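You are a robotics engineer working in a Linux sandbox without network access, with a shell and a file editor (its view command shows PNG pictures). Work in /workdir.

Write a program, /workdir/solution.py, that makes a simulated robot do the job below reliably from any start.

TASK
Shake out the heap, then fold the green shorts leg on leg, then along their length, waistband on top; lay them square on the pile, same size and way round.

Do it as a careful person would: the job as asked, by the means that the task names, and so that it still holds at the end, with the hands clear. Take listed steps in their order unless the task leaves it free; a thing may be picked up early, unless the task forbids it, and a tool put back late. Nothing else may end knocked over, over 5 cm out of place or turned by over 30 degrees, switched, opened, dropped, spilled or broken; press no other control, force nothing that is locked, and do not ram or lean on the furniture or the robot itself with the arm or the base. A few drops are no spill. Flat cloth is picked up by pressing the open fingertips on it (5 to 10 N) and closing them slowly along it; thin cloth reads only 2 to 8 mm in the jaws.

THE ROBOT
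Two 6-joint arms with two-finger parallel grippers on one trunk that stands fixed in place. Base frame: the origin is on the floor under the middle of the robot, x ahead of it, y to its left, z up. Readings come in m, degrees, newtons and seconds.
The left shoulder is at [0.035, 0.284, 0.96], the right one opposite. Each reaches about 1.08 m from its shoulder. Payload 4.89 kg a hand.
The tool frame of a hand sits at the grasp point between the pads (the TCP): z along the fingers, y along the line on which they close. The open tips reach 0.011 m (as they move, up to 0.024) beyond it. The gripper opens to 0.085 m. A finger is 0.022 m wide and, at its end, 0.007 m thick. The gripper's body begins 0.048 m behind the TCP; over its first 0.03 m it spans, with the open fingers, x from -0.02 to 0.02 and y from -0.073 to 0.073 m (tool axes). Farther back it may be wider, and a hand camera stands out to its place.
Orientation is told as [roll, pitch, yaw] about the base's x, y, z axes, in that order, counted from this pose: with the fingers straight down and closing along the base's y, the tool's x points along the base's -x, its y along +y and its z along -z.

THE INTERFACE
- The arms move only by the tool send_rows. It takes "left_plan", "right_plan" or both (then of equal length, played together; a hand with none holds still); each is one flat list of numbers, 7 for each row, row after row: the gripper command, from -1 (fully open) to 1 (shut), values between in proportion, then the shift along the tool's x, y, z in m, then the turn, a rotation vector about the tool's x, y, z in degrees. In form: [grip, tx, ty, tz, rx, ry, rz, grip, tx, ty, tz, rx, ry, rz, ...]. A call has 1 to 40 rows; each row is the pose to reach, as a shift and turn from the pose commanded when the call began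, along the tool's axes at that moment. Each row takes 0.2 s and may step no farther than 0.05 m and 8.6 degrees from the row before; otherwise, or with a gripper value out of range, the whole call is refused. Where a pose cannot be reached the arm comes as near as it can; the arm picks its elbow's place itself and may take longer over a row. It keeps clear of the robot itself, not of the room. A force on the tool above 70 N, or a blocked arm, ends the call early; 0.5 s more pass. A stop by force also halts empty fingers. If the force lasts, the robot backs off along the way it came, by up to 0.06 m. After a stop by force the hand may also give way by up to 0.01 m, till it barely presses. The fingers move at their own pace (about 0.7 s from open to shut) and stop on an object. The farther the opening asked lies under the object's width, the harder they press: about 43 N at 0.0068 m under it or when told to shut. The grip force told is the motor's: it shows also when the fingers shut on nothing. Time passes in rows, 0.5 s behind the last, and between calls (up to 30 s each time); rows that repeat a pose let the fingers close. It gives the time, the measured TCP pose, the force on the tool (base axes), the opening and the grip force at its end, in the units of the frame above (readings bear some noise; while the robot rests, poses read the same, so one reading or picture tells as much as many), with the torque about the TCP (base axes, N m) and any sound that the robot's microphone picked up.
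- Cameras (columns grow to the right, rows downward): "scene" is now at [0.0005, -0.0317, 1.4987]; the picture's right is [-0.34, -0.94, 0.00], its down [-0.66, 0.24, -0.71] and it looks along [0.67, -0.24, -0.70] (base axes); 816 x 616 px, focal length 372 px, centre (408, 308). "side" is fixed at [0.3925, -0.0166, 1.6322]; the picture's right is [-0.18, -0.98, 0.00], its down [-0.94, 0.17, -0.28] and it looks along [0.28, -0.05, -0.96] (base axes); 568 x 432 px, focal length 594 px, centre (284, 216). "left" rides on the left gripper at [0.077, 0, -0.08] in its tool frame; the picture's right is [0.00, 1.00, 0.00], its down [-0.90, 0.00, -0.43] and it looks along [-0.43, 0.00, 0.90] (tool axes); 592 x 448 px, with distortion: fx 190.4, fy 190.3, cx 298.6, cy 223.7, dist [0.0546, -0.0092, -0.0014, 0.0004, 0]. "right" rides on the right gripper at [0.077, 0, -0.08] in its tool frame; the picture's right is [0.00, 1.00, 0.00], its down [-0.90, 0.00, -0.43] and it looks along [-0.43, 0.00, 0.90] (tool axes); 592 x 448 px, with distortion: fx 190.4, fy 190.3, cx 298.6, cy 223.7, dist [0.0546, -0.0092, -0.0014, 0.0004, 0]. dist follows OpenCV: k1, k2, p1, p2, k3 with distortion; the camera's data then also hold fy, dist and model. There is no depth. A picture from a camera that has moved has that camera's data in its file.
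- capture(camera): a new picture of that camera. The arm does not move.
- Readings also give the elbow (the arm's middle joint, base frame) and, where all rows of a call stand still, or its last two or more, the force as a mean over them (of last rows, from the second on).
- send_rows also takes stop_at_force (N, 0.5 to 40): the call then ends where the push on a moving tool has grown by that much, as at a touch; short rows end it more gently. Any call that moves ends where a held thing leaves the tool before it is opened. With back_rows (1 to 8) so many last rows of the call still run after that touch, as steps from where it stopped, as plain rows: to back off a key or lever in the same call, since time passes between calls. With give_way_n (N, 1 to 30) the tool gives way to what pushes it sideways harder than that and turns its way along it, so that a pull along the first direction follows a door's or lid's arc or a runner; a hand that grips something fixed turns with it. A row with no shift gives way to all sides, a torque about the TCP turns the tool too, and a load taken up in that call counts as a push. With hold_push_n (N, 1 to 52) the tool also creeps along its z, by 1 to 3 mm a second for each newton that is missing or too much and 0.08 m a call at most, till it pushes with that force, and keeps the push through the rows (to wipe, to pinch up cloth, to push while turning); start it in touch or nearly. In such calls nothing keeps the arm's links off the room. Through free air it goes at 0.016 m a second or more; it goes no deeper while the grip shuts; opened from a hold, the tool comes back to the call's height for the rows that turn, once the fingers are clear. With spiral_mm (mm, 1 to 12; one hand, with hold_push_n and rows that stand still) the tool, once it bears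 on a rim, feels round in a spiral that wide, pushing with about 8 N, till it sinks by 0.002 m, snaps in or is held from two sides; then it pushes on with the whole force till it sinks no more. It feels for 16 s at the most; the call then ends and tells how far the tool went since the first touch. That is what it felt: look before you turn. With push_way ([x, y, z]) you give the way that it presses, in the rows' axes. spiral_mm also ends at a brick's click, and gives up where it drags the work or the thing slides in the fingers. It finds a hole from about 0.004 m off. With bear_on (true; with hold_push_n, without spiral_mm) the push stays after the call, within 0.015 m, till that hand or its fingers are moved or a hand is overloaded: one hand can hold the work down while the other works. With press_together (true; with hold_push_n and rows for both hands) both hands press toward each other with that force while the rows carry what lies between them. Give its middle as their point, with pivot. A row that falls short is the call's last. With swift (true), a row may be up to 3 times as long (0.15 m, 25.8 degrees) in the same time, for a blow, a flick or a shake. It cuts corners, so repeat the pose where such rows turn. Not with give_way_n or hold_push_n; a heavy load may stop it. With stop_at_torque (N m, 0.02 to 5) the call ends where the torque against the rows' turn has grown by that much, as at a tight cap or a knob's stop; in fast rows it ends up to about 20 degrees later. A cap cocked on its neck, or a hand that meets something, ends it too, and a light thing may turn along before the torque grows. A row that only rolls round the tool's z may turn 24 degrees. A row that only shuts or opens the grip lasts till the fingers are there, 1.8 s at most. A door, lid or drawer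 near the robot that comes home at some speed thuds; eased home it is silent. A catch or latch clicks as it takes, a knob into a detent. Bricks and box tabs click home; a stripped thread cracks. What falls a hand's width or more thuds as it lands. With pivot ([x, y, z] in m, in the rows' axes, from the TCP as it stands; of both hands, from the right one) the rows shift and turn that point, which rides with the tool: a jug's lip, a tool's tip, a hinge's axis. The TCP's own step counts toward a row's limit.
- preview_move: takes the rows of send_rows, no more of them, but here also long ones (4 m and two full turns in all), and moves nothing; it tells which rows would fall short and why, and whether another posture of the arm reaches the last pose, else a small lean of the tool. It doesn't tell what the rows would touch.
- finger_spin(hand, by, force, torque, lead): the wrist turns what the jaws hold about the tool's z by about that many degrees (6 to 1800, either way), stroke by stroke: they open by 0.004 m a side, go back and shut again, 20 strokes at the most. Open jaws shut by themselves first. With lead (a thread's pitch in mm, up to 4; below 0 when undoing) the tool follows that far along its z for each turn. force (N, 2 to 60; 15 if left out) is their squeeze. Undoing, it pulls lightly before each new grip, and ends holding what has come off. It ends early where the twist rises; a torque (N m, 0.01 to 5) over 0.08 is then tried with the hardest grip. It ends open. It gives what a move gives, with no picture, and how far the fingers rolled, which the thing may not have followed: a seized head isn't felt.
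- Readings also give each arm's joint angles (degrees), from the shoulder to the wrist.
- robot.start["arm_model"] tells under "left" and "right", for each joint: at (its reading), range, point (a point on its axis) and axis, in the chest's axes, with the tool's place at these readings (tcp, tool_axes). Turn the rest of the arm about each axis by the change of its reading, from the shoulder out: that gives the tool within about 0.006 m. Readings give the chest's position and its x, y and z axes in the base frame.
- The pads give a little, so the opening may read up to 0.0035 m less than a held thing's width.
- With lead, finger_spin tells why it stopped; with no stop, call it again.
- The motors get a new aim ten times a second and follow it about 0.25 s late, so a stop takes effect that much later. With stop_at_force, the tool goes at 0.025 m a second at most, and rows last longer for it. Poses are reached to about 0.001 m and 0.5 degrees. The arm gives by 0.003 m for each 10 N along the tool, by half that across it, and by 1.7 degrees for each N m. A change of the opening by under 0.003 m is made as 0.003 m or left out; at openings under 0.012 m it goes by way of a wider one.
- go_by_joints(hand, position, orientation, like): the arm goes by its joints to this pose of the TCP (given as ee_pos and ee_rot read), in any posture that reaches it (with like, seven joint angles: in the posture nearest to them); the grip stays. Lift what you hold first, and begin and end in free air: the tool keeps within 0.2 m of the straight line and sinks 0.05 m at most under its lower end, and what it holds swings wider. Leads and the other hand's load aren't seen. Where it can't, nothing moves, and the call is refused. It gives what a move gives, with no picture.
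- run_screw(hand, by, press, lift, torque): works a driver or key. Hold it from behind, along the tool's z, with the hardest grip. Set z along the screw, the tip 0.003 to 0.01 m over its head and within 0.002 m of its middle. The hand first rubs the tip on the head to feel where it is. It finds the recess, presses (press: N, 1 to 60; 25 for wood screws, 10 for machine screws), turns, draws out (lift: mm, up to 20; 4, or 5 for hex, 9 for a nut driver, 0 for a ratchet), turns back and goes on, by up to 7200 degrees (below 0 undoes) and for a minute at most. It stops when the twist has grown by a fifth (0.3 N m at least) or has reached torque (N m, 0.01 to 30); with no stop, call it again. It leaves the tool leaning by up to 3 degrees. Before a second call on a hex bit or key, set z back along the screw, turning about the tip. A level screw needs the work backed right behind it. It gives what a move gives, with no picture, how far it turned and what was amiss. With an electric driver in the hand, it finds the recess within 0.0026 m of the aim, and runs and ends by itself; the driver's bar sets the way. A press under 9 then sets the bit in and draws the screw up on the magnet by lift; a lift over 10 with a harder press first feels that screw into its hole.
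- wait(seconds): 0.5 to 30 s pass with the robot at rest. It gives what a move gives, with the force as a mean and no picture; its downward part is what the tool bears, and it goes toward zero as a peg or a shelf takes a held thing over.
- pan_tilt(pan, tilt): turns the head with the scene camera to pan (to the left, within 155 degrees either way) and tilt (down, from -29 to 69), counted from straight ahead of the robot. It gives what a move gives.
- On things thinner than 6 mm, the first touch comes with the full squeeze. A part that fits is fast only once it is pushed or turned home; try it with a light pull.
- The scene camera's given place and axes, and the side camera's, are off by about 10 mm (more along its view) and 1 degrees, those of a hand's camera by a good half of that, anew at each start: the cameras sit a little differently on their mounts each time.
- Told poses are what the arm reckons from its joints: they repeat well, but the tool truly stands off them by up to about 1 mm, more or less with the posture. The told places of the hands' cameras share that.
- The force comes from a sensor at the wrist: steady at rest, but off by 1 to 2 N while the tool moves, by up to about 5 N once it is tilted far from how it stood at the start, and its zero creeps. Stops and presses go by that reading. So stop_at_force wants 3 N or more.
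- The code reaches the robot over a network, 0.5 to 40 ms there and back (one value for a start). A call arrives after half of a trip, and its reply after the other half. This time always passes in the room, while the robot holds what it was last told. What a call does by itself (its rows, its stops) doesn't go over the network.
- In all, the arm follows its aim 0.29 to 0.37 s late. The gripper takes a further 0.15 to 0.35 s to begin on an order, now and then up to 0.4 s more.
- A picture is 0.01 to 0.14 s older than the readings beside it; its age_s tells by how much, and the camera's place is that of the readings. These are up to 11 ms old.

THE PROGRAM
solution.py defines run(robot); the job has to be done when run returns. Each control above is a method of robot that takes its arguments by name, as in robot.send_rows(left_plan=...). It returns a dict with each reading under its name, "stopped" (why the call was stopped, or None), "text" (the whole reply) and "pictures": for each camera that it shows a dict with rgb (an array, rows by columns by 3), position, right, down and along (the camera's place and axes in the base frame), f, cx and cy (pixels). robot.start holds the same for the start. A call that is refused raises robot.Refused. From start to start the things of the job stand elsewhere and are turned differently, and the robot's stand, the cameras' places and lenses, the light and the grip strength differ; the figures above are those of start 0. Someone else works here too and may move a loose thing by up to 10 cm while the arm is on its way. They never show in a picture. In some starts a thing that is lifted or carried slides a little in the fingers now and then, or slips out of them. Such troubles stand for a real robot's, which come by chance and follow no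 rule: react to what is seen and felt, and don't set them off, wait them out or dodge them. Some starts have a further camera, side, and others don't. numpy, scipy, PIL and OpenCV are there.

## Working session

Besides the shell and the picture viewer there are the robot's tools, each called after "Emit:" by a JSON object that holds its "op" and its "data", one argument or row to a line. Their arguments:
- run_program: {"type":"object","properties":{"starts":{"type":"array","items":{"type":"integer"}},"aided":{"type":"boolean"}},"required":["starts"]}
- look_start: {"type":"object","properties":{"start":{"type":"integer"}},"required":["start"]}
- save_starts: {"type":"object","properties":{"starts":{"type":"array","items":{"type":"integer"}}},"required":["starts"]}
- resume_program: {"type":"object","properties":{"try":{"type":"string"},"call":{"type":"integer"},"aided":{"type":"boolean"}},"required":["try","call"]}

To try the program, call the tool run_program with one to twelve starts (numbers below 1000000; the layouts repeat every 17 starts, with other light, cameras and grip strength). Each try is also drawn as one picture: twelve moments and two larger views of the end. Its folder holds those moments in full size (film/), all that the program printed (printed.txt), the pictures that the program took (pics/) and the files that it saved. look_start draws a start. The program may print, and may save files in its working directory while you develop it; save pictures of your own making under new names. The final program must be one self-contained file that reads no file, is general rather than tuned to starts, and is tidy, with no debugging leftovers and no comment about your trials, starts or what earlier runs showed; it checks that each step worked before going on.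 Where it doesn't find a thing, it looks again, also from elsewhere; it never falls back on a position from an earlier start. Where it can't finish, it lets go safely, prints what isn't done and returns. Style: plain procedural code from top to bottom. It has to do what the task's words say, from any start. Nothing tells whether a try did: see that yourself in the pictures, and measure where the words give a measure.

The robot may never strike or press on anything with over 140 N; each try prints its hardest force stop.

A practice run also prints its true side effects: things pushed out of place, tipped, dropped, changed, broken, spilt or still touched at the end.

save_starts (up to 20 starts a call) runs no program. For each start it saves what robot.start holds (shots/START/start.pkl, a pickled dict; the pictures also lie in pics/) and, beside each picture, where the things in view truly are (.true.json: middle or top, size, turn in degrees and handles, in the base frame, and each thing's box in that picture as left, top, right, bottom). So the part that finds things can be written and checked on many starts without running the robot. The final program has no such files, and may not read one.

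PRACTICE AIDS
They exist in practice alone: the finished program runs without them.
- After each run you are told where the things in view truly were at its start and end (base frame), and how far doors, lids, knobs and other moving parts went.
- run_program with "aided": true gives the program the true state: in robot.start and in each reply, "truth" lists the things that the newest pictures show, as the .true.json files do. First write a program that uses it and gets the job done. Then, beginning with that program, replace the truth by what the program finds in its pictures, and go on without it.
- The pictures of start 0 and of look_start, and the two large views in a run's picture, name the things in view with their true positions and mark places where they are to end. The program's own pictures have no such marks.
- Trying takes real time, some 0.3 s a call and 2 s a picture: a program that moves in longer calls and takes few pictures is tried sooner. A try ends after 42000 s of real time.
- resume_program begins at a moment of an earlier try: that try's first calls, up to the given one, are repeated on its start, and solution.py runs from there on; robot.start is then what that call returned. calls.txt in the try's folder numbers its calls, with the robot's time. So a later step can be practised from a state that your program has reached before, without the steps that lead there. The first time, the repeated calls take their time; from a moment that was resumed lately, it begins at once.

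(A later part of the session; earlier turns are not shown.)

```bash
cd /workdir; cat src/b_survey.py
```

```text
# ---------------------------------------------------------------- the table, the pile and the heap

def cloth_level(pictures):
    """The height at which the green things of different pictures fall on each other."""
    xy = grid([0.7, 0.15], 0.8, 0.01)
    levels = np.arange(0.5, 1.0, 0.01)
    scores = []
    for z in levels:
        green = [sample(p, "green", xy, z) * sample(p, "free", xy, z) for p in pictures]
        free = [sample(p, "free", xy, z) for p in pictures]
        pairs = [(i, k) for i in range(len(pictures)) for k in range(i)]
        both = sum((green[i] * green[k]).sum() for i, k in pairs)
        either = sum((np.maximum(green[i], green[k]) * free[i] * free[k]).sum() for i, k in pairs)
        scores.append(both / (either + 50))
    return levels[np.argmax(scores)]


def find_things(pictures, z):
    """The frame of the pile and the middle of the heap; None for what is not seen."""
    things = [ring for p in pictures for ring in outlines(p, [0.7, 0.15], z, 0.9, 0.004) if 0.02 < area(ring) < 0.2]
    fits = [match(ring, PACK, range(0, 360, 45)) for ring in things]
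    if not fits or min(error for _, error in fits) > 0.012:
        return None, None
    pile = min(fits, key=lambda fit: fit[1])[0]
    middle = to_base(pile, PACK.mean(0))
    others = np.array([ring.mean(0) for ring in things if np.linalg.norm(ring.mean(0) - middle) > 0.22])
    if not len(others):
        return pile, None
    votes = np.linalg.norm(others[:, None] - others, axis=2) < 0.12
    return pile, others[votes[np.argmax(votes.sum(1))]].mean(0)


def pile_distance(xy, pile=None):
    """How far places lie outside the pile and the board under it."""
    beyond = np.abs(to_frame(S["pile"] if pile is None else pile, xy) - MIDDLE) - BOARD
    return np.linalg.norm(np.maximum(beyond, 0), axis=-1) + np.minimum(beyond.max(-1), 0)


def find_edges(pictures, heap):
    """The table's edges, as (outward normal, offset): the first long sharp lines around the heap and the pile."""
    step, bins = 0.005, 150
    middle = (2 * heap + to_base(S["pile"], PACK.mean(0))) / 3
    xy = grid(middle, bins * step, step)
    maps = []
    for p in pictures:
        bare = (sample(p, "free", xy, S["table"]) > 0.99) & (sample(p, "green", xy, S["table"]) < 0.01)
        bare = cv2.erode((bare & (pile_distance(xy) > 0)).astype(np.uint8), np.ones((9, 9), np.uint8)) > 0
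        fine, coarse, tint = (np.stack(np.gradient(cv2.GaussianBlur(sample(p, layer, xy, S["table"]), (0, 0), blur)), -1)[bare]
                              for layer, blur in (("light", 0.7), ("light", 3.5), ("warmth", 1.0)))
        fine *= (np.linalg.norm(fine, axis=-1) > 1.7 * np.linalg.norm(coarse, axis=-1))[:, None]
        maps.append(((fine / 0.025, tint / 0.06), xy[bare] - middle))

    def lines(angle):
        """By picture and distance: along what share of a line the brightness or the colour jumps."""
        shares = []
        for slopes, place in maps:
            across = place @ way(angle)
            near = (np.abs(place @ way(angle + 90)) < 0.35) & (across > 0) & (across < bins * step)
            index = (across[near] / step).astype(int)
            count = np.bincount(index, minlength=bins)
            jumps = [np.clip(slope[near] @ way(angle), -1, 1) for slope in slopes]
            total = np.max([np.abs(np.bincount(index, jump, minlength=bins)) for jump in jumps], 0)
            shares.append(np.where(count > 40, total / np.maximum(count, 70), np.nan))
        return np.array(shares)

    angles = np.arange(0, 90, 1.0)
    angle = angles[np.argmax([sum(np.nansum(lines(a + k) ** 2) for k in (0, 90, 180, 270)) for a in angles])]
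    edges = []
    for outward in angle + np.arange(0, 360, 90):
        shares = lines(outward)
        spread = cv2.dilate(np.nan_to_num(shares), np.ones((1, 7)))
        votes = (spread.max(0) + spread.sum(0) / np.maximum(np.isfinite(shares).sum(0), 2)) / 2
        offsets = middle @ way(outward) + (np.arange(bins) + 0.5) * step
        inside = max(heap @ way(outward) + 0.12, (to_base(S["pile"], PACK) @ way(outward)).max())
        strong = np.nonzero((votes > 0.57) & (offsets > inside))[0]
        if len(strong):
            edges.append((way(outward), offsets[strong[0]] + 3 * step))
    return edges


def edge_distance(xy):
    """How far places lie inside the table's edges."""
    return np.min([offset - xy @ normal for normal, offset in S["edges"]] + [np.ones(xy.shape[:-1])], 0)


def wall_distance(xy):
    """How far places lie before the table's far edge, where a wall may stand."""
    return np.min([offset - xy @ normal for normal, offset in S["edges"] if normal[0] > 0.5 and offset > 0.6]
                  + [np.ones(xy.shape[:-1])], 0)


def free_distance(xy):
    return np.minimum(edge_distance(xy), pile_distance(xy))


def best_place(spots, hands, angles, liked, later=None):
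    """The frame that best keeps spots (u, v, margin) on free table and points (hand, u, v, reach) within reach.

    Its axis also keeps clear of a later place of the pile. Returns it with a measure of how badly it does so.
    """
    x, y, angle = (a.ravel() for a in np.meshgrid(np.arange(0.3, 1.1, 0.01), np.arange(-0.6, 0.7, 0.01), angles))
    origin, along, left = np.c_[x, y], way(angle).T, way(angle + 90).T
    spots = np.vstack([spots, np.mean(spots, 0) + [0, 0, 0.07]])
    lacks = [margin - free_distance(origin + u * along + v * left) for u, v, margin in spots]
    if later is not None:
        lacks += [2 * (0.01 - pile_distance(origin + u * along, later)) for u in np.linspace(-LENGTH, 0, 5)]
    for h, u, v, reach in hands:
        place = origin + u * along + v * left
        distance = np.linalg.norm(place - BASE[h], axis=1)
        lacks += [2 * (distance - reach), 0.38 - distance, 2 * (0.1 - wall_distance(place))]
    cost = np.exp(np.array(lacks) / 0.025).sum(0) + 0.5 * ((angle - liked) / 30) ** 2
    return np.r_[origin[cost.argmin()], angle[cost.argmin()]], cost.min()


def touch_table(xy, level):
    """Feels the height of the table at a bare spot."""
    h = nearer_hand(xy)
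    S["table"] = level
    go({h: reachable(h, xy, 0.07, 0), OTHER[h]: parked(OTHER[h])}, opening={h: OPEN})
    if not go(shifted([h], [0, 0, -0.17]), stop_at_force=4):
        raise Trouble("no table is felt")
    go({h: pose_of(h)}, {h: pose_of(h)}, {h: pose_of(h)}, hold_push_n=4)
    pose = pose_of(h)
    S["table"] = pose[2] + axes(pose)[2, 2] * tip_length(OPEN) + 0.001
    log("touched %.4f" % S["table"])  #dev
    go({h: moved(h, pose, [0, 0, 0.2])})


def nearer_hand(xy):
    return min(HANDS, key=lambda h: np.linalg.norm(xy - BASE[h]))


def look(xy, distance, yaw=0.0, h=None):
    """A picture from above; the other hand steps aside unless it holds cloth."""
    h = h or nearer_hand(xy)
    poses = []
    for lean in range(0, 50, 5):
        pose = np.r_[0, 0, 0, wrap(yaw, bearing(h, xy), 180), lean * way(bearing(h, xy))]
        pose[:3] = np.r_[xy, S["table"]] - axes(pose) @ [0.077 - 0.1 * distance, 0, distance - 0.08]
        poses.append(pose)
    pose = max(poses, key=lambda pose: min(posture(h, pose)[0], 0))
    go(with_other({h: pose}), opening={h: OPEN})
    return take(h)


def look_at_pile(yaw=None):
    """Finds the pile anew from above, and returns that picture."""
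    for distance in (0.45, 0.6):
        middle = to_base(S["pile"], MIDDLE)
        picture = look(middle, distance, S["pile"][2] if yaw is None else yaw, "left")
        rings = outlines(picture, middle, S["table"] + PILE_HEIGHT)
        fits = [match(ring, PACK, S["pile"][2] + np.array([-25, 0, 25])) for ring in rings
                if np.linalg.norm(ring.mean(0) - middle) < 0.2]
        if fits: log("pile %s %.4f" % (fits[0][0].round(3), fits[0][1]))  #dev
        if fits and min(error for _, error in fits) < 0.015:
            S["pile"] = min(fits, key=lambda fit: fit[1])[0]
            break
    return picture


def true_left_camera():
    """Sees the pile from two sides, which tells how the left hand's camera sits on its mount."""
    terms, middles = [], []
    for turn in (75, -75):
        look_at_pile(bearing("left", to_base(S["pile"], MIDDLE)) + turn)
        R = axes(pose_of("left"))
        terms.append(np.c_[np.eye(2), np.outer(R[:2, 2] / R[2, 2], R[2, :2]) - R[:2, :2]])
        middles.append(to_base(S["pile"], MIDDLE))
    middle, shift = np.linalg.solve(np.vstack(terms), np.concatenate(middles)).reshape(2, 2)
    log("camera shift %s" % shift.round(4))  #dev
    if np.linalg.norm(shift) < 0.025:
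        S["camera shift"] = shift
        S["pile"][:2] += middle - middles[1]


def survey():
    """Finds the table, the pile and the heap."""
    for x, y, z, pan in ((0.6, 0.07, 1.25, 0), (0.65, 0.3, 1.3, 25), (0.65, -0.2, 1.3, -25)):
        go({h: np.r_[x, y + 0.28 * SIDE[h], z, 0, -5, 0] for h in HANDS}, opening={h: OPEN for h in HANDS})
        S["reading"] = S["robot"].pan_tilt(pan=pan, tilt=40)
        pictures = [take(camera) for camera in ("left", "right", "scene")]
        level = cloth_level(pictures)
        S["pile"], heap = find_things(pictures, level)
        if heap is not None:
            break
    else:
        raise Trouble("the heap and the pile are not both seen")
    S["table"], S["work"], S["shorts"] = level - 0.02, heap, heap
    xy = grid(heap, 0.5, 0.02).reshape(-1, 2)
    S["edges"] = find_edges(pictures, heap)
    room = np.minimum(free_distance(xy), np.linalg.norm(xy - heap, axis=1) - 0.15)
    reach = np.min([np.linalg.norm(xy - BASE[h], axis=1) for h in HANDS], 0)
    touch_table(xy[np.argmax(np.minimum(room, 0.09) - np.maximum(np.abs(reach - 0.68) - 0.2, 0) - 0.01 * reach)], level)
    true_left_camera()
    S["edges"] = find_edges(pictures, heap)
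    log("survey level %.2f pile %s edges %s work %s" % (level, S["pile"].round(3), [(round(heading(n)), round(float(o), 2)) for n, o in S["edges"]], S["work"]))  #dev


# ---------------------------------------------------------------- the pile

def push_pile(shift):
    """Pushes the board at one edge with shut fingers, on a line through its middle, and notes how far it went."""
    pile = S["pile"]
    push = to_frame(pile, pile[:2] + shift)
    axis = np.argmax(np.abs(push))
    push[1 - axis] = np.clip(push[1 - axis], -0.45 * abs(push[axis]), 0.45 * abs(push[axis]))
    shift, facing = to_base(pile, push) - pile[:2], pile[2] + heading(np.eye(2)[axis] * push)
    touch = to_base(pile, MIDDLE - push * (BOARD[axis] + 0.002) / abs(push[axis]))
    spots = touch - 0.03 * unit(shift), touch + shift
    nearer = nearer_hand(touch + shift / 2 + [0, 0.1])
    for h in (nearer, OTHER[nearer]):
        start, end = (on_tips(h, xy, 0.003, facing, 0, 4 * way(facing), way(facing + 90), 45) for xy in spots)
        if np.abs(np.array([tips(start)[:2], tips(end)[:2]]) - spots).max() < 0.012:
            break
    else:
        raise Trouble("the edge of the pile is out of reach")
    go(with_other({h: moved(h, start, [0, 0, 0.14])}), opening={h: 0})
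    go({h: start + [0, 0, 0.075, 0, 0, 0]})
    if go({h: start}, stop_at_force=10) and pose_of(h)[2] > start[2] + 0.005:
        raise Trouble("something lies beside the pile")
    go({h: end}, step=0.02)
    log("pushed %s" % shift.round(3))  #dev
    back = end - np.r_[0.03 * way(facing), 0, 0, 0, 0]
    go({h: back}, {h: moved(h, back, [0, 0, 0.15])})
    S["pile"] = pile + np.r_[shift, 0]
    look_at_pile()
    S["offset"] = S["offset"] + to_base(S["pile"], MIDDLE) - to_base(pile, MIDDLE)


def slide_pile(offset, within):
    """Slides the pile till it stands by this offset from its own place."""
    look_at_pile()
    for _ in range(4):
        if np.linalg.norm(offset - S["offset"]) < within:
            return
        push_pile(offset - S["offset"])
    raise Trouble("the pile does not slide")


def laying(pile, span):
    """The stations that lay the shorts on the pile from their second fold, the waistband far away."""
    frame = np.r_[to_base(pile, [0, -0.045 - span / 2]), pile[2]]
    return [pair(frame, u, span, PILE_HEIGHT + height, mirrored(-90), lean) for u, height, lean in
            ((0.28, 0.29, 0), (0.285, 0.245, 10), (0.165, 0.14, 20), (0.065, 0.05, 30), (0.03, 0.012, 30))]


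def stacking_shift(ring):
    """The least shift of the pile after which both hands reach over all of it, clear of an outline."""
    places = []
    for u in np.arange(-7, 14) * 0.02:
        for v in np.arange(-28, 1) * 0.02:
            pile = np.r_[to_base(S["pile"], [u, v]), S["pile"][2]]
            overhang = -edge_distance(to_base(pile, MIDDLE + BOARD * [[-1, -1], [-1, 1], [1, -1], [1, 1]])).min()
            gap = pile_distance(ring, pile).min()
            reach = np.linalg.norm(to_base(pile, [0.285, -0.265]) - BASE["right"])
            pull = np.linalg.norm(to_base(pile, MIDDLE + [BOARD[0] - u, 0]) - BASE["left"]) if u < 0 else 0.0
            if reach < 1.06 and overhang < 0.09:
                lacks = 3 * max(reach - 1.02, 0) + 10 * max(0.015 - gap, 0) + 5 * max(pull - 0.88, 0)
                back = to_frame(S["pile"], pile[:2] + S["offset"])
                places.append((np.abs([[u, v], back]).mean(0) @ [1.5, 1] + 0.3 * bool(u or v) + lacks, pile))
    for cost, pile in sorted(places, key=lambda place: place[0]):
        stations = laying(pile, 0.22)
        stations.append({h: pose + np.r_[-0.04 * way(pile[2]), 0.025, 0, 0, 0] for h, pose in stations[-1].items()})
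        shift = pile[:2] - S["pile"][:2]
        if (min(map(arm_gap, stations)) > (0.025 if shift.any() else 0.008)
                and all(pose[4:] @ way(pile[2]) > 5 for pose in stations[-1].values())):
            log("stacking cost %.2f %s" % (cost, to_frame(S["pile"], pile[:2]).round(2)))  #dev
            return shift
    raise Trouble("the pile is out of reach")


def bring_pile_near(ring):
    look_at_pile()
    for _ in range(5):
        shift = stacking_shift(ring)
        if not shift.any():
            return
        push_pile(shift)
    raise Trouble("the pile does not come within reach")


def flat_place(later=None):
    """The frame in which the shorts are to lie flat, and how far the pile has to go aside for them."""
    spots = [(u, side * v, margin) for u, v, margin in ((0, 0.2, 0.02), (-RISE, 0.28, -0.01), (-0.44, 0.28, -0.03)) for side in (1, -1)]
    hands = [("left", 0, 0.17, 0.99), ("right", 0, -0.17, 1.03), ("left", 0, -0.19, 1.06), ("left", -0.37, 0.17, 1.0),
             ("right", -0.44, 0.27, 1.04), ("right", -0.46, -0.28, 1.0)]
    home, places = S["pile"], []
    for distance in (0, 0.05, 0.1, 0.15, 0.2):
        offset = distance * way(home[2] + 90)
        S["pile"] = home + np.r_[offset, 0]
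        frame, cost = best_place(spots, hands, np.arange(-30, 26, 5), 7, later)
        if not distance or np.linalg.norm(to_base(S["pile"], [MIDDLE[0], 0.06]) - BASE["left"]) < 0.98:
            places.append((cost + (distance > 0) + 4 * distance, frame, offset))
    S["pile"] = home
    log("places %s" % [(round(float(c), 1), f.round(2).tolist()) for c, f, _ in places])  #dev
    return min(places, key=lambda place: place[0])[1:]


def make_room():
    """Plans the work place so that the pile can later come within reach beside the once folded shorts."""
    fold = to_base(flat_place()[0], np.linspace([0, 0], [-LENGTH, 0], 10))
    S["flat"], S["aside"] = flat_place(S["pile"] + np.r_[stacking_shift(fold), 0])
    S["work"] = to_base(S["flat"], [-0.2, 0])
    S["reading"] = S["robot"].pan_tilt(pan=float(heading(S["work"])), tilt=36)
```

```bash
cd /workdir; sed -n 1,420p src/c_fold.py
```

```text
# ---------------------------------------------------------------- handling cloth

def pinch_pose(h, xy, closing, yaw_near, opening, lean=(0, 0), height=0.002):
    """Both open fingertips on the cloth at xy, to close along the given angle."""
    wanted = wrap(closing - 90, yaw_near, 180)
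    for yaw in np.linspace(wanted, wrap(bearing(h, xy), wanted, 180), 5):
        pose = on_tips(h, xy, height, yaw, opening, lean, way(yaw), 42)
        if np.linalg.norm(tips(pose, opening)[:2] - xy) < 0.012:
            return pose
    raise Trouble("the cloth is out of the %s hand's reach" % h)


def pinch(poses, opening, force=7, hover=0.1):
    """Presses the open fingertips on the cloth and closes them slowly; wider again where they catch nothing."""
    go(with_other({h: moved(h, pose, [0, 0, hover]) for h, pose in poses.items()}), opening={h: opening for h in poses})
    empty = list(poses)
    for gap in (opening, opening + 0.012, min(opening + 0.024, OPEN)):
        go({h: poses[h] + [0, 0, 0.015, 0, 0, 0] for h in empty}, {h: poses[h] for h in empty}, opening={h: gap for h in empty})
        log("at")  #dev
        play({h: [(pose_of(h), row) for row in (gap, gap, gap, gap / 2, 0)] for h in empty}, hold_push_n=force)
        log("pinched")  #dev
        empty = [h for h in poses if width(h) < 0.0008]
        if not empty:
            S["holding"] |= set(poses)
            return
        go(shifted(empty, [0, 0, 0.02]), opening={h: gap for h in empty})
    release({h: [0, 0, 0.02] for h in poses})
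    raise Trouble("the fingers catch no cloth")


def release(back, opening=0.035, apart=0.0):
    """Opens and draws the hands out of the cloth, by hand along the given shift, then upward."""
    set_jaws(list(back), opening)
    out = {h: moved(h, pose_of(h), shift) for h, shift in back.items()}
    go(out, {h: moved(h, pose, [0, apart * SIDE[h], 0.12]) for h, pose in out.items()})
    log("released")  #dev


def smooth_out(outward):
    """Undoes a pinch: the inner fingertips stay on the cloth while the outer ones stroke its corners flat."""
    paths = {}
    for h, angle in outward.items():
        now = pose_of(h)
        paths[h] = [(on_tips(h, tips(now)[:2] + gap / 2 * way(angle), 0.002, now[3], gap, now[4:]), gap)
                    for gap in (0.004, 0.014, 0.024, 0.034, 0.044)]
    S["holding"] -= set(outward)
    play(paths)
    log("smoothed")  #dev


def shake(hands, depth, times):
    low, high = shifted(hands, [0, 0, -depth]), shifted(hands, [0, 0, 0])
    play({h: [(pose[h], 0) for pose in (low, low, high, high) * times] for h in hands}, swift=True)
    log("shaken")  #dev


def between_hands():
    return tips(pose_of("left")) - tips(pose_of("right"))


def stretch(longest):
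    """Parts the hands till the cloth between them is just taut; returns that distance."""
    line = between_hands()

    def pull():
        return np.subtract(S["reading"]["right_force"], S["reading"]["left_force"]) @ unit(line) / 2

    slack, more = min(pull(), 2.0), longest - np.linalg.norm(line)
    if more > 0.004:
        go({h: moved(h, pose_of(h), SIDE[h] * more / 2 * unit(line)) for h in HANDS}, stop_at_force=3.5)
    log("stretched %.3f %.1f" % (np.linalg.norm(between_hands()), pull() - slack))  #dev
    return np.linalg.norm(between_hands()) - 0.0012 * max(pull() - slack, 0)


def pair(frame, u, span, height, yaws, lean=0):
    """Both hands side by side across a frame, as near to u as they reach; they point inward when they are close."""
    inward = np.clip((0.29 - span) / 0.007, 0, 22)
    for back in np.arange(0, 0.3, 0.02) * np.sign(to_base(frame, [u, 0])[0] - 0.6):
        spots = {h: to_base(frame, [u - back, SIDE[h] * span / 2]) for h in HANDS}
        poses = {h: on_tips(h, spots[h], height, np.clip(frame[2] + yaws[h], *bearing(h, spots[h]) + np.array([-135, 135])), 0,
                            lean * way(frame[2]) + inward * way(frame[2] - 90 * SIDE[h])) for h in HANDS}
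        if all(np.linalg.norm(tips(poses[h])[:2] - spots[h]) < 0.002 for h in HANDS):
            break
    return poses


def mirrored(yaw):
    return {h: yaw * SIDE[h] for h in HANDS}


def held_frame():
    """The frame between the two hands, with the left one on its left, and their distance."""
    line = between_hands()[:2]
    return np.r_[tips(pose_of("left"))[:2] - line / 2, wrap(heading(line) - 90)], np.linalg.norm(line)


def carry(frame, u, height, yaws):
    """The stations that take the cloth in both hands up to a place, without changing their distance."""
    start, span = held_frame()
    end = np.r_[to_base(frame, [u, 0]), frame[2]]
    low = {h: tips(pose_of(h))[2] - S["table"] for h in HANDS}
    turns = {h: pose_of(h)[3] - start[2] for h in HANDS}
    stations = []
    for share in (0.25, 0.5, 0.75, 1):
        turned = {h: turns[h] + share * (yaws[h] - turns[h]) for h in HANDS}
        poses = {h: pair(start + share * (end - start), 0, span, low[h] + share ** 0.7 * (height - low[h]), turned)[h] for h in HANDS}
        stations.append(poses)
    return stations


def let_go():
    """Clears the hands; what they still hold is laid out where the work place has the most room."""
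    if len(S["holding"]) == 2:
        set_jaws(["right"], 0.05)
    idle = [h for h in HANDS if h not in S["holding"]]
    set_jaws(idle, 0.05)
    go({h: reachable(h, pose_of(h)[:2] + [0, 0.05 * SIDE[h]], max(pose_of(h)[2] - S["table"], 0.2), pose_of(h)[3]) for h in idle},
       {h: parked(h) for h in idle})
    for h in list(S["holding"]):
        frame, now = S["flat"], pose_of(h)
        v = max(np.arange(-0.15, 0.11, 0.05), key=lambda v: free_distance(to_base(frame, [[-0.1, v], [-0.25, v]])).min())
        go({h: reachable(h, now[:2], max(now[2] - S["table"], 0.5), now[3])},
           *[{h: reachable(h, to_base(frame, [u, v]), height, frame[2])} for u, height in ((-0.1, 0.65), (-0.28, 0.08))])
        release({h: [0, 0, 0.05]}, OPEN)
        S["shorts"] = to_base(frame, [-0.18, v])


def take_off_pile():
    S["stacked"] = False
    spot = to_base(S["pile"], [0.07, -0.12])
    pinch({"left": pinch_pose("left", spot, S["pile"][2], S["pile"][2] - 90, 0.06, height=PILE_HEIGHT + 0.015)}, 0.06)
    let_go()


# ---------------------------------------------------------------- shaking out

def shorts_in(picture, xy, half=0.55, step=0.0025):
    """The outline of the shorts in a picture, or None."""
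    rings = [ring for ring in outlines(without_pile(picture), xy, S["table"] + 0.006, half, step)
             if edge_distance(ring.mean(0)) > -0.03]
    return rings[0] if rings else None


def see_shorts(distance, yaw=0.0, h=None):
    """The outline of the shorts on the table."""
    for xy in (S["shorts"], S["work"], S["work"] + [-0.15, -0.15], S["work"] + [0.1, 0.3]):
        for _ in range(2):
            ring = shorts_in(look(xy, distance, yaw, h), xy)
            if ring is None or area(ring) < 0.015:
                break
            S["shorts"] = (ring.max(0) + ring.min(0)) / 2
            if np.linalg.norm(S["shorts"] - xy) < 0.09:
                return ring
            xy = S["shorts"]
        else:
            return ring
    raise Trouble("the shorts are not seen")


def see_part(xy, distance, yaw, h):
    """A close picture of the shorts around a place, and their outline in it."""
    for spot, height in ((xy, distance), (S["work"], 0.55)):
        picture = look(spot, height, yaw, h)
        ring = shorts_in(picture, spot, 0.4, 0.002)
        if ring is not None:
            return picture, ring
    raise Trouble("the spread shorts are not seen")


def take_tip(ring, score, h=None, ahead=None, yaw=None):
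    """Pinches the tip of an outline that has the best score among those that lie free and within reach."""
    reach = np.min([np.linalg.norm(ring - BASE[hand], axis=1) for hand in ([h] if h else HANDS)], 0)
    score = score - 3 * np.maximum(0.01 - free_distance(ring), 0) - 3 * np.maximum(reach - (1.0 if h else 0.9), 0)
    index = np.argmax(score - 3 * np.maximum(0.08 - wall_distance(ring), 0))
    tip = ring[index]
    inward = unit(ring[np.arange(index - 14, index + 15) % len(ring)].mean(0) - tip)
    h = h or nearer_hand(tip)
    across = heading(inward) if ahead is None else ahead + np.clip(wrap(heading(inward) - ahead), -35, 35)
    S["tips"].append(tip)
    pinch({h: pinch_pose(h, tip + 0.028 * inward, across + 90, bearing(h, tip) if yaw is None else yaw, 0.05, height=0.003)}, 0.05)
    return h


def hanging(frame, top):
    """Where the head sees cloth hang in the upright plane across a frame: how far to the left, and how far under the top."""
    picture = without_pile(take("scene"))
    side, drop = np.meshgrid(np.arange(-0.35, 0.35, 0.005), np.arange(0, 0.8, 0.005))
    plane = np.concatenate([to_base(frame, side[..., None] * [0, 1]), top - drop[..., None]], -1)
    pixels = project(picture, plane).astype(np.float32)
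    mask = (cv2.remap(picture["green"], pixels[..., 0], pixels[..., 1], cv2.INTER_LINEAR) > 0.5).astype(np.uint8)
    count, labels = cv2.connectedComponents(cv2.morphologyEx(mask, cv2.MORPH_CLOSE, np.ones((7, 3), np.uint8)))
    sizes = np.bincount(labels[drop < 0.4], minlength=count + 1)[1:]
    if sizes.max() < 60:
        raise Trouble("no cloth is seen hanging from the hands")
    cloth = labels == 1 + np.argmax(sizes)
    return side[cloth], drop[cloth]


def take_lowest_point(h, twist):
    """Shakes the shorts from one hand, trails their lowest point on the table and takes it with the other."""
    other, away = OTHER[h], 90 * SIDE[h]
    frame = best_place([(-0.08, 0, 0.03), (0.05, 0.1, 0.03), (0.05, -0.1, 0.03), (0.35, 0, 0)],
                       [(other, 0, 0, 0.9), (h, -0.03, 0, 0.88), (h, 0.4, 0, 0.9)], away + np.arange(-30, 31, 15), away)[0]
    yaw, top = twist * SIDE[h], to_base(frame, [-0.03, 0])
    go({h: reachable(h, (pose_of(h)[:2] + top) / 2, 0.35, (pose_of(h)[3] + yaw) / 2), other: parked(other)},
       {h: reachable(h, top, 0.78, yaw)}, opening={other: OPEN})
    shake([h], 0.1, 2)
    hand = pose_of(h)
    length = np.clip(hanging(np.r_[hand[:2], heading(hand)], hand[2])[1].max(), 0.3, 0.72)
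    log("hang %.3f" % length)  #dev
    yaw_other, u = (frame[2], 0.07) if twist < 0 else (frame[2] + 180 * SIDE[other], 0.0)
    go({h: reachable(h, top, length + 0.02, yaw)},
       {h: reachable(h, to_base(frame, [0.4, 0]), max(length - 0.25, 0.1), yaw, -20 * way(frame[2])),
        other: reachable(other, to_base(frame, [u, 0]), 0.27, yaw_other)})
    for _ in range(3):
        ring = shorts_in(take(other), to_base(frame, [0.1, 0]), 0.35)
        height = pose_of(h)[2] - S["table"]
        if ring is not None and (height < 0.13 or to_frame(frame, ring)[:, 0].min() < to_frame(frame, pose_of(h)[:2])[0] - 0.2):
            return take_tip(ring, -to_frame(frame, ring)[:, 0], other, frame[2], yaw_other)
        further = {h: moved(h, pose_of(h), np.r_[0.07 * way(frame[2]), -min(0.12, height - 0.08)])}
        if ring is None:
            further = {hand: moved(hand, pose_of(hand), shift) for hand, shift in
                       ((h, [0, 0, -min(0.08, height - 0.08)]), (other, np.r_[0.08 * way(frame[2]), 0.03]))}
        go(further)
    raise Trouble("the trailing end is not seen")


def spread(yaws):
    """Shakes the shorts between the hands and lays them down, their lowest part far away; returns how far left that hung."""
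    frame = S["flat"]
    go(*carry(frame, -0.25, 0.6, yaws))
    span = stretch(0.57)
    shake(HANDS, 0.08, 1)
    side, drop = hanging(held_frame()[0], tips(pose_of("left"))[2])
    depth = np.clip(drop.max(), 0.25, 0.6)
    back = min(depth, 0.45, 0.42 + edge_distance(to_base(frame, [-0.45, 0])))
    height = 0.1 + (depth - back) / 0.75
    log("depth %.2f low %.3f back %.2f height %.2f" % (depth, np.average(side, weights=drop + 0.01), back, height))  #dev
    go(pair(frame, 0, span, depth + 0.02, yaws, 20), pair(frame, -0.09, span, depth - 0.08, yaws, 20),
       pair(frame, -back, span - 0.02, height, yaws, 15), pair(frame, 0.04 - back, span - 0.02, 0.09, yaws, 15))
    log("spread")  #dev
    take("scene")  #dev
    return np.average(side, weights=drop + 0.01)


def find_waist(picture, ring):
    """The waistband's edge from its left corner to its right one, or None.

    It is straight, has its seam as a thin dark line beside it and the body of the shorts behind it.
    """
    ahead, behind = np.roll(ring, -6, 0) - ring, ring - np.roll(ring, 6, 0)
    bend = wrap(heading(ahead.T) - heading(behind.T))
    inward = way(heading((ahead + behind).T) + 90).T
    depths = BAND + np.arange(-0.018, 0.0221, 0.002)
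    light = sample(picture, "light", ring[:, None] + inward[:, None] * depths[:, None], S["table"] + 0.005)
    light = sum(np.roll(light, k, 0) for k in range(-2, 3)) / 5
    dip = (np.minimum(light[:, :-6], light[:, 6:]) - light[:, 3:-3]).max(1)
    seam = np.clip((dip - 0.005) / 0.012, 0, 1)
    corners = np.nonzero((bend > 35) & (bend >= np.max([np.roll(bend, k) for k in range(-5, 6)], 0)))[0]
    best, waist = 0.75, None
    for first in corners:
        for last in corners:
            index = np.arange(first, last + 1 + len(ring) * (last < first))[::-1] % len(ring)
            edge = ring[index]
            chord, frame = np.linalg.norm(edge[0] - edge[-1]), waist_frame(edge)
            if not 0.31 < chord < 0.42 or len(index) > chord / 0.004 * 1.2 or abs(wrap(frame[2] - S["flat"][2])) > 60:
                continue
            crook = np.abs(to_frame(frame, edge)[:, 0]).max()
            body = to_base(frame, np.stack(np.meshgrid(-np.arange(0.03, 0.12, 0.01), np.linspace(-0.45, 0.45, 20) * chord), -1))
            filled = sample(picture, "green", body, S["table"] + 0.005).mean()
            score = seam[index[6:-6]].mean() - 2 * abs(chord - 0.375) - 25 * max(crook - 0.042, 0) - 3 * (1 - filled)
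            log("edge %.2f seam %.2f chord %.3f crook %.3f filled %.2f" % (score, seam[index[6:-6]].mean(), chord, crook, filled))  #dev
            if score > best:
                best, waist = score, edge
    dev_waist(waist, best)  #dev
    return waist


def waist_frame(edge):
    """The frame between the corners of the waistband; u runs away from the legs."""
    return np.r_[(edge[0] + edge[-1]) / 2, heading(edge[0] - edge[-1]) - 90]


def corner(ring, angle):
    """The index of the point of an outline that lies farthest along an angle."""
    return np.argmax(ring @ way(angle))


def open_up():
    """Shakes out the heap and changes the hold from corner to corner until the waistband lies open; returns its frame.

    Held by both hems, the shorts lay their waistband down. Held otherwise, they lay down a hem, which is taken next.
    """
    ring = see_shorts(0.6)
    log("see heap")  #dev
    tried = sum(np.linalg.norm(ring - tip, axis=1) < 0.04 for tip in S["tips"])
    h = take_tip(ring, np.linalg.norm(ring - ring.mean(0), axis=1) - 0.2 * tried)
    if S["variant"] == "two":  #dev
        h = take_lowest_point(h, -50)  #dev
        set_jaws([OTHER[h]], OPEN)  #dev
    h = take_lowest_point(h, 70)
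    frame, yaws, doubt = S["flat"], mirrored(70), 1.0
    if S["variant"] == "two": doubt = 0.0  #dev
    for rounds_left in range(5, -1, -1):
        low = spread(yaws)
        h = "left" if low > doubt * SIDE[h] else "right"
        release({h: np.r_[0.03 * way(frame[2] + 90 * SIDE[h]), 0.04]}, OPEN)
        picture, ring = see_part(to_base(frame, [-0.13, low]), 0.36, frame[2], h)
        log("see spread")  #dev
        edge = find_waist(picture, ring)
        if edge is not None:
            release({OTHER[h]: [0, 0, 0.04]}, OPEN)
            return waist_frame(edge)
        if rounds_left:
            take_tip(ring, to_frame(frame, ring)[:, 0], h, frame[2] + 180, frame[2])
            yaws, doubt = {h: 0, OTHER[h]: np.clip(wrap(yaws[OTHER[h]] + 180, 10 * SIDE[h]), -135, 135)}, 0.02
    raise Trouble("the waistband does not show")


def waist_corners(ring, angle):
    return {h: ring[corner(ring, angle + 45 * SIDE[h])] for h in HANDS}


def lay_flat(corners):
    """Takes the waistband by both corners, shakes the shorts and lays them out, the legs toward the robot."""
    frame, yaws = S["flat"], mirrored(-45)
    angle = heading(corners["left"] - corners["right"]) - 90
    inward = {h: angle - 130 * SIDE[h] for h in HANDS}
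    pinch({h: pinch_pose(h, corners[h] + 0.03 * way(inward[h]), inward[h], angle + yaws[h], 0.044) for h in HANDS}, 0.044)
    yaws = mirrored(-40)
    go(*carry(frame, -0.4, 0.6, yaws))
    span = stretch(2 * WAIST - 0.018)
    shake(HANDS, 0.12, 2)
    take("scene")  #dev
    go(*[pair(frame, u, span, height, yaws, lean) for u, height, lean in
         ((-0.52, 0.46, 0), (-0.26, 0.23, -10), (-0.07, 0.06, -10), (-0.025, 0.02, 0), (-0.025, 0.004, 0))])
    smooth_out({h: frame[2] + 50 * SIDE[h] for h in HANDS})
    release({h: [0, 0, 0.03] for h in HANDS}, 0.044)


def crossings(points, axis, value):
    """Where an outline crosses the line on which one coordinate has this value: the other one, sorted."""
    side = points[:, axis] > value
    found = np.sort(points[side != np.roll(side, 1), 1 - axis])
    if not len(found):
        raise Trouble("the shorts do not lie as expected")
    return found


def see_flat():
    """The outline of the spread shorts, the frame of their waistband and, by side, the inner and outer edge of the leg."""
    S["shorts"] = to_base(S["flat"], [-LENGTH / 2, 0])
    ring = see_shorts(0.56, S["flat"][2], "left")
    frame = waist_frame(list(waist_corners(ring, S["flat"][2]).values()))
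    edges = crossings(to_frame(frame, ring), 0, -0.41)
    inner = {h: edges[SIDE[h] * edges > SIDE[h] * edges.mean()] for h in HANDS}
    legs = {h: np.sort(SIDE[h] * inner[h])[[0, -1]] if len(inner[h]) > 1 else np.r_[0, SIDE[h] * inner[h]] for h in HANDS}
    log("see flat %.3f %s" % (area(ring), [leg.round(3).tolist() for leg in legs.values()]))  #dev
    return ring, frame, legs


def stroke_outward(h, frame, inner):
    """Strokes over a leg, just clear of a single layer, which turns back an edge that lies folded on it."""
    outward = frame[2] + 90 * SIDE[h]
    stations = []
    for u, start in ((-0.41, inner + 0.08), (-0.26, 0.12)):
        line = to_base(frame, [[u, SIDE[h] * v] for v in start + np.arange(0, 0.19, 0.01)])
        line = line[pile_distance(line) > min(0.03, pile_distance(line[0]) - 0.001)]
        stations += [{h: on_tips(h, xy, height, outward - 180 * SIDE[h], 0, 15 * way(outward))}
                     for xy, height in ((line[0], 0.05), (line[0], 0.006), (line[-1], 0.006), (line[-1], 0.05))]
    go(with_other({h: moved(h, stations[0][h], [0, 0, 0.05])}), opening={h: 0})
    go(*stations, step=0.03)
    log("stroked " + h)  #dev


def shake_out():
    """Leaves the shorts spread flat, and returns their outline."""
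    frame = open_up()
    corners = waist_corners(see_part(to_base(frame, [-0.05, 0]), 0.42, frame[2], "left")[1], frame[2])
    dev_corners(corners)  #dev
    if not 0.29 < np.linalg.norm(corners["left"] - corners["right"]) < 0.43:
        raise Trouble("the corners of the waistband are not seen")
    lay_flat(corners)
    ring, frame, legs = see_flat()
    narrow = [h for h in HANDS if np.ptp(legs[h]) < 0.24]
    for h in narrow:
        stroke_outward(h, frame, legs[h][0])
    if narrow:
        ring, frame, legs = see_flat()
    demand(area(ring) > 0.203 and min(map(np.ptp, legs.values())) > 0.22, "the shorts do not lie flat")
    return ring


# ---------------------------------------------------------------- folding

def turning_over(poses, ends, yaws, leans):
    """The stations of an arc from the pinching poses to the given places, turns and leans."""
    stations = []
    for share, rise in ((0.1, 0.25), (0.3, 0.65), (0.5, 0.85), (0.7, 0.65), (0.9, 0.25), (1, 0.08), (1, 0)):
        station = {}
        for h, pose in poses.items():
            line = ends[h] - tips(pose)[:2]
            station[h] = on_tips(h, ends[h] - (1 - share) * line, 0.01 + rise * np.linalg.norm(line) / 2, pose[3] + share * (yaws[h] - pose[3]),
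                                 0.026 * share, pose[4:] + share ** 2 * (leans[h] - pose[4:]), most=50)
        stations.append(station)
    return stations


def fold_leg_on_leg(ring):
    """Turns the left half over onto the right one, by its corners at the waistband and at the hem.

    The pinched edge arrives doubled back; the opened fingers stroke it outward.
    """
    angle, opening = S["flat"][2], 0.042
    waist = waist_corners(ring, angle)
    dev_corners(waist)  #dev
    hem = corner(ring, angle + 135)
    while edge_distance(ring[hem]) < 0.005 and np.linalg.norm(ring[hem] - waist["left"]) > 0.36:
```

```bash
cd /workdir; sed -n 421,900p src/c_fold.py; cat src/z_dev.py
```

```text
        hem -= 1
    length = np.linalg.norm(ring[hem] - waist["left"])
    other_hem = waist["right"] + length * unit(ring[corner(ring, angle - 135)] - waist["right"])
    starts = {"left": to_base(np.r_[waist["left"], angle], [-0.018, -0.022]), "right": to_base(np.r_[ring[hem], angle], [0.03, -0.016])}
    ends = {"left": to_base(np.r_[waist["right"], angle], [-0.026, 0.048]), "right": to_base(np.r_[other_hem, angle], [0.03, 0.05])}
    yaws = {"left": angle - 40, "right": angle + 90}
    end_yaws = {"left": angle + 40, "right": angle + 90}
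    out = {"left": way(angle - 50), "right": way(angle - 90)}
    end_leans = {h: 15 * out[h] for h in HANDS}
    plans = []
    for leans in ((10, 15), (20, 20), (20, 30), (25, 37)):
        poses = {h: pinch_pose(h, starts[h], yaws[h] - 90, yaws[h], opening, lean * way(yaws[h])) for h, lean in zip(HANDS, leans)}
        stations = turning_over(poses, ends, end_yaws, end_leans)
        plans.append((min(0.035, *map(arm_gap, [poses] + stations)), poses, stations))
    _, poses, stations = max(plans, key=lambda plan: plan[0])
    log("fold plan %s" % [round(float(plan[0]), 3) for plan in plans])  #dev
    pinch(poses, opening, hover=0.05)
    go(*stations, step=0.04)
    take("scene"), log("folded")  #dev
    release({h: np.r_[0.06 * out[h], 0] for h in HANDS}, 0.026)


def see_half():
    """The frame of the once folded shorts, at the waistband's end of their fold, and their outline in it."""
    frame = S["flat"]
    S["shorts"] = to_base(frame, [-LENGTH / 2, -0.13])
    ring = see_shorts(0.53, frame[2], "left")
    take("scene")  #dev
    uv = to_frame(frame, ring)
    top = uv[:, 0].max()
    far, near = (crossings(uv, 0, top - u)[-1] for u in (0.07, 0.25))
    frame = np.r_[to_base(frame, [top - 0.07, far]), frame[2] + heading([0.18, far - near])]
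    uv = to_frame(frame, ring)
    frame[:2] = to_base(frame, [np.mean([crossings(uv, 1, v)[-1] for v in (-0.04, -0.09, -0.14)]), 0])
    uv = to_frame(frame, ring)
    widths = np.array([np.ptp(crossings(uv, 0, u)) for u in (-0.04, -RISE, -0.38)])
    log("see half %s %s %s %.3f" % (widths.round(3), uv.min(0).round(3), uv.max(0).round(3), area(ring)))  #dev
    if np.abs(widths - [WAIST, HIP, HIP + 0.015]).max() > 0.06:
        raise Trouble("the legs do not lie on each other")
    return frame, uv


def fold_onto_pile(frame, uv, flat):
    """Lifts the shorts across their crotch, so that waist and legs hang together, and lays them on the pile.

    The right hand keeps inside the outline that the shorts had when flat, so that it takes the lower half too.
    """
    edge, fold = crossings(uv, 0, 0.02 - RISE)[[0, -1]]
    lower_edge = crossings(to_frame(frame, flat), 0, 0.02 - RISE)[0]
    sides = np.array([np.clip(lower_edge + 0.018, edge + 0.025, edge + 0.05), fold - 0.03])
    log("sides %s edge %.3f lower %.3f" % (sides.round(3), edge, lower_edge))  #dev
    span, yaws = np.ptp(sides), mirrored(-90)
    line = np.r_[to_base(frame, [-RISE, sides.mean()]), frame[2]]
    poses = pair(line, 0, span, 0.02, yaws)
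    pinch({h: pinch_pose(h, tips(poses[h])[:2], line[2], poses[h][3], 0.072, poses[h][4:], 0.004) for h in HANDS}, 0.072, 10)
    go(pair(line, 0, span, 0.34, yaws), step=0.035)
    span = stretch(span + 0.012)
    take("scene"), log("pack up")  #dev
    stations = laying(S["pile"], span)
    go(stations[0], step=0.035)
    S["stacked"] = True
    go(*stations[1:], step=0.03)
    take("scene"), log("on pile")  #dev
    release({h: np.r_[-0.04 * way(S["pile"][2]), 0.025] for h in HANDS}, 0.045, 0.1)


def check_stack():
    """Sees that the shorts do not stick out over the pile."""
    middle = to_base(S["pile"], MIDDLE)
    rings = outlines(look(middle, 0.45, S["pile"][2], "left"), middle, S["table"] + PILE_HEIGHT + 0.005)
    if not rings:
        raise Trouble("the pile is not seen")
    uv = to_frame(S["pile"], min(rings, key=lambda ring: np.linalg.norm(ring.mean(0) - middle)))
    take("scene"), log("see stacked %s %s" % (uv.min(0).round(3), uv.max(0).round(3)))  #dev
    demand((np.abs(uv - MIDDLE) - SIZE / 2).max() < 0.022, "the shorts stick out over the pile")


# ---------------------------------------------------------------- the job

def fold_and_stack():
    slide_pile(S["aside"], 0.03)
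    flat = shake_out()
    fold_leg_on_leg(flat)
    bring_pile_near(to_base(*see_half()))
    fold_onto_pile(*see_half(), flat)
    check_stack()
    if S["test"] and S["reading"]["time"] < 255: take_off_pile(), see_shorts(0.6), log("see taken off")  #dev


def keep_trying():
    """Does the job; after a step that did not work, it starts over from the heap."""
    for attempt in range(10):
        try:
            if attempt:
                let_go()
            if S["stacked"]:
                take_off_pile()
            fold_and_stack()
            return
        except Trouble as trouble:
            log("trouble %s" % trouble)  #dev
            if S["reading"]["time"] > S["abort"]: raise  #dev
            if S["reading"]["time"] > PATIENCE:
                raise
    raise Trouble("too many attempts failed")


def tidy_up():
    """Leaves the hands empty and the pile in its own place."""
    if S["holding"] or min(pose_of(h)[2] for h in HANDS) < S["table"] + 0.15:
        let_go()
    if S["offset"].any():
        slide_pile(np.zeros(2), 0.025)
    log("end offset %s" % S["offset"].round(3))  #dev


def run(robot):
    S.update({"robot": robot, "reading": robot.start, "holding": set(), "wood": {}, "tips": [], "table": 0.0, "stacked": False,
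              "opening": {h: OPEN for h in HANDS}, "camera shift": np.zeros(2), "offset": np.zeros(2)})
    dev_begin()  #dev
    try:
        survey()
        make_room()
        keep_trying()
    except Trouble as trouble:
        print("Not done:", trouble)
    except Cap: return print("cap")  #dev
    try:
        tidy_up()
    except Trouble as trouble:
        set_jaws(HANDS, OPEN)
        print("Not tidied up:", trouble)


#dev-begin
LAYOUTS = [(0.713, -0.07), (0.767, 0.003), (0.792, -0.047), (0.692, -0.054), (0.499, -0.086), (0.671, -0.013), (0.702, 0.03), (0.694, 0.039), (0.709, -0.038), (0.68, -0.016), (0.449, -0.303), (0.51, -0.073), (0.569, -0.062), (0.573, 0.204), (0.802, 0.126), (0.523, 0.044), (0.781, 0.09)]
VARIANTS = {k: "two" for k in (2, 16, 1, 10, 3, 9)}


class Cap(Exception): pass


def truth(name="hiking"):
    for t in S["reading"].get("truth") or []:
        if name in t["name"]:
            S["truth", name] = t
            break
    return S.get(("truth", name))


def dev_begin():
    S["t0"], S["n"], S["log"], S["variant"] = time.time(), 0, open("log.txt", "w"), "skip"
    S["abort"], S["cap"], S["test"] = 140, 270, False
    if truth():
        k = int(np.argmin(np.linalg.norm(np.array(LAYOUTS) - truth()["centre"][:2], axis=1)))
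        S["variant"] = VARIANTS.get(k, "skip")
        S["test"] = k in (0, 4, 12, 3)
        log("layout %d variant %s" % (k, S["variant"]))


def log(tag):
    r = S["reading"]
    S["tag"] = re.sub(r"\W+", "", tag.split()[0])
    print("[%s] real %.0f t %.1f" % (tag, time.time() - S["t0"], r["time"]), *["| %s %s f %s w %.4f" % (h[0], pose_of(h).round(3).tolist(), r[h + "_force"], width(h)) for h in HANDS], file=S["log"], flush=True)
    if r["time"] > S.get("cap", 275) and tag.startswith(("spread", "shaken")): raise Cap()
    t = truth()
    if t:
        print("    H", t["own_corners"][:2], "W", t["own_corners"][2:], "neck", t["neck"], "open", t["lies_open"], "top", t["top_z"], "corners", t["corners"], file=S["log"], flush=True)


def keep(picture, camera):
    S["n"] += 1
    with open("snap_%02d_%s_%s.pkl" % (S["n"], camera, S.get("tag")), "wb") as f:
        pickle.dump({**picture, "truth": truth(), "S": {k: S.get(k) for k in ("table", "pile", "edges", "wood", "flat", "shorts", "work", "offset", "camera shift")}, "reading": {k: v for k, v in S["reading"].items() if k not in ("pictures", "truth")}}, f)
    print("    snap", S["n"], camera, file=S["log"], flush=True)


def dev_waist(edge, best):
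    t = truth()
    if edge is None:
        log("no waist")
    elif t:
        W = np.array(t["own_corners"])[2:, :2]
        log("waist %.2f error %s" % (best, np.linalg.norm(edge[[0, -1], None] - W, axis=2).min(1).round(3)))


def dev_corners(corners):
    t = truth()
    if t:
        W = np.array(t["own_corners"])[2:, :2]
        log("corners %s" % [(c - W[np.argmin(np.linalg.norm(W - c, axis=1))]).round(3).tolist() for c in corners.values()])
#dev-end
```

```bash
cd /workdir; cat tv.py; cat crop.py; cat pl.py; cat ed.py; cat mk.sh; ls runs | tail -20; ls runs/019_start72
```

```text
import sys,glob,pickle,cv2,numpy as np
sys.path.insert(0,'/workdir')
import solution as so
from mont import mont
# tv.py cols px run start:n,n : rectified top views (pile frame for stacked, else flat frame)
cols,size,run=int(sys.argv[1]),int(sys.argv[2]),sys.argv[3]
ims=[];lab=[]
for a in sys.argv[4:]:
    s,ns=a.split(':')
    for n in ns.split(','):
        pile=n.endswith('p');n=n.rstrip('p')
        f=glob.glob(f'runs/{run}_start{s}/snap_{int(n):02d}_*.pkl')[0]
        p=pickle.load(open(f,'rb'));S=p['S'];so.S.update(S);p=so.analyse(p,f.split('_')[3])
        if pile: fr=S['pile'];c=so.MIDDLE;half=.25;z=S['table']+.05
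        else: fr=S['flat'];c=np.array([-.22,0]);half=.36;z=S['table']+.006
        m=np.linspace(half,-half,size)
        xy=so.to_base(fr,np.stack(np.meshgrid(m,m,indexing='ij'),-1)+c)
        im=so.sample(p,'rgb',xy,z)[...,::-1].astype(np.float32)
        g=np.median(im[so.sample(p,'green',xy,z)>.5]) if (so.sample(p,'green',xy,z)>.5).any() else 100
        im=np.clip(im*120/g,0,255).astype(np.uint8).copy()
        px=lambda uv:((half-(np.array(uv)-c))/(2*half)*(size-1))[...,::-1].round().astype(np.int32)
        if pile: cv2.polylines(im,[px(so.PACK)],True,(0,0,255),1)
        t=p.get('truth')
        if t:
            for k,q in enumerate(t['own_corners']+[t['neck']]): cv2.circle(im,tuple(px(so.to_frame(fr,q[:2])).tolist()),3,[(255,0,0),(255,0,0),(0,255,255),(0,255,255),(255,0,255)][k],-1)
        ims.append(im);lab.append(s+' '+f.split('snap_')[1][:-4])
mont(ims,cols,1,'tmp/a.png',lab)
import sys,glob,pickle,cv2,numpy as np
sys.path.insert(0,'/workdir')
import solution as so
from mont import mont
# crop.py cols px half run start:n,n : scene pictures cropped round the cloth, hand pictures whole
cols,size,half,run=int(sys.argv[1]),int(sys.argv[2]),int(sys.argv[3]),sys.argv[4]
ims=[];lab=[]
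for a in sys.argv[5:]:
    s,ns=a.split(':')
    for n in ns.split(','):
        f=glob.glob(f'runs/{run}_start{s}/snap_{int(n):02d}_*.pkl')[0]
        p=pickle.load(open(f,'rb'));im=p['rgb'][...,::-1]
        if 'scene' in f:
            r=p['reading'];c=p['truth']['centre'] if p.get('truth') else (np.array(r['left_ee_pos'])+r['right_ee_pos'])/2
            c=so.project(p,np.array(c[:3]));h=half
        else: c=np.array([296,224]);h=224
        im=cv2.resize(cv2.getRectSubPix(np.ascontiguousarray(im),(2*h,2*h),(float(c[0]),float(c[1]))),(size,size),interpolation=cv2.INTER_CUBIC)
        ims.append(im);lab.append(s+' '+f.split('snap_')[1][:-4])
mont(ims,cols,1,'tmp/a.png',lab)
import sys,re
# pl.py run starts : one line of events per start
for s in sys.argv[2].split(','):
    out=[];L=open(f'runs/{sys.argv[1]}_start{s}/log.txt').read().split('\n')
    for i,l in enumerate(L):
        m=re.match(r'\[(.*)\] real (\d+) t ([\d.]+).*?w ([\d.-]+).*w ([\d.-]+)',l)
        if m:
            t=m[1];o=re.search(r'open ([\d.]+)',L[i+1])
            if t in('at','shaken','released') or t.startswith(('survey','touched','edge','gaps','stop stopped in row','pile ','camera','places','fold plan','stacking')):continue
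            if t=='pinched': t='P(%.0f,%.0f)'%(float(m[4])*1e3,float(m[5])*1e3)
            if t.startswith('close'): t=t[:10]
            if t.startswith('see'): t='\n   %s t%.0f #%s %s'%(t,float(m[3]),n,o[1] if o else '')
            out.append(t.replace('the tool','').replace('  ',' ')[:70]);real=m[2]
        elif l.startswith('    snap'): n=l.split()[1]
    print('==',s,'real',real,'; '.join(out))
A,B,C,Z='src/a_core.py','src/b_survey.py','src/c_fold.py','src/z_dev.py'
def sub(path, old, new, count=1):
    s=open(path).read()
    assert s.count(old)>=1,(path,old)
    open(path,'w').write(s.replace(old,new,count))
def cut(path, a, b, new):
    s=open(path).read();i=s.index(a);k=s.index(b,i) if b else len(s)
    open(path,'w').write(s[:i]+new+s[k:])
python mock3.py "$@" 2>&1 | cut -c1-200 | sed 's/stacking cost//' | awk '/^    /{printf "%s |", $0; next}{print; }' | sed 's/  */ /g; s/bring_pile_near//g'
018_start55
018_start57
018_start58
018_start60
018_start61
018_start63
018_start65
018_start67
019_start68
019_start69
019_start70
019_start71
019_start72
019_start74
019_start77
019_start78
019_start80
019_start81
019_start82
019_start84
calls.txt
film
film.png
log.txt
pics
printed.txt
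snap_01_left_layout.pkl
snap_02_right_layout.pkl
snap_03_scene_layout.pkl
snap_04_left_touched.pkl
snap_05_left_pile.pkl
snap_06_left_places.pkl
snap_07_right_pile.pkl
snap_08_scene_shaken.pkl
snap_09_right_hang.pkl
snap_10_scene_shaken.pkl
snap_11_scene_spread.pkl
snap_12_left_released.pkl
snap_13_left_released.pkl
snap_14_scene_shaken.pkl
snap_15_left_released.pkl
snap_16_scene_pinched.pkl
snap_17_left_released.pkl
snap_18_scene_released.pkl
snap_19_left_see.pkl
snap_20_left_pushed.pkl
snap_21_left_stacking.pkl
snap_22_scene_stacking.pkl
snap_23_scene_stretched.pkl
snap_24_scene_pack.pkl
snap_25_left_released.pkl
snap_26_scene_released.pkl
snap_27_right_released.pkl
snap_28_left_see.pkl
snap_29_left_pushed.pkl
solution.py
```

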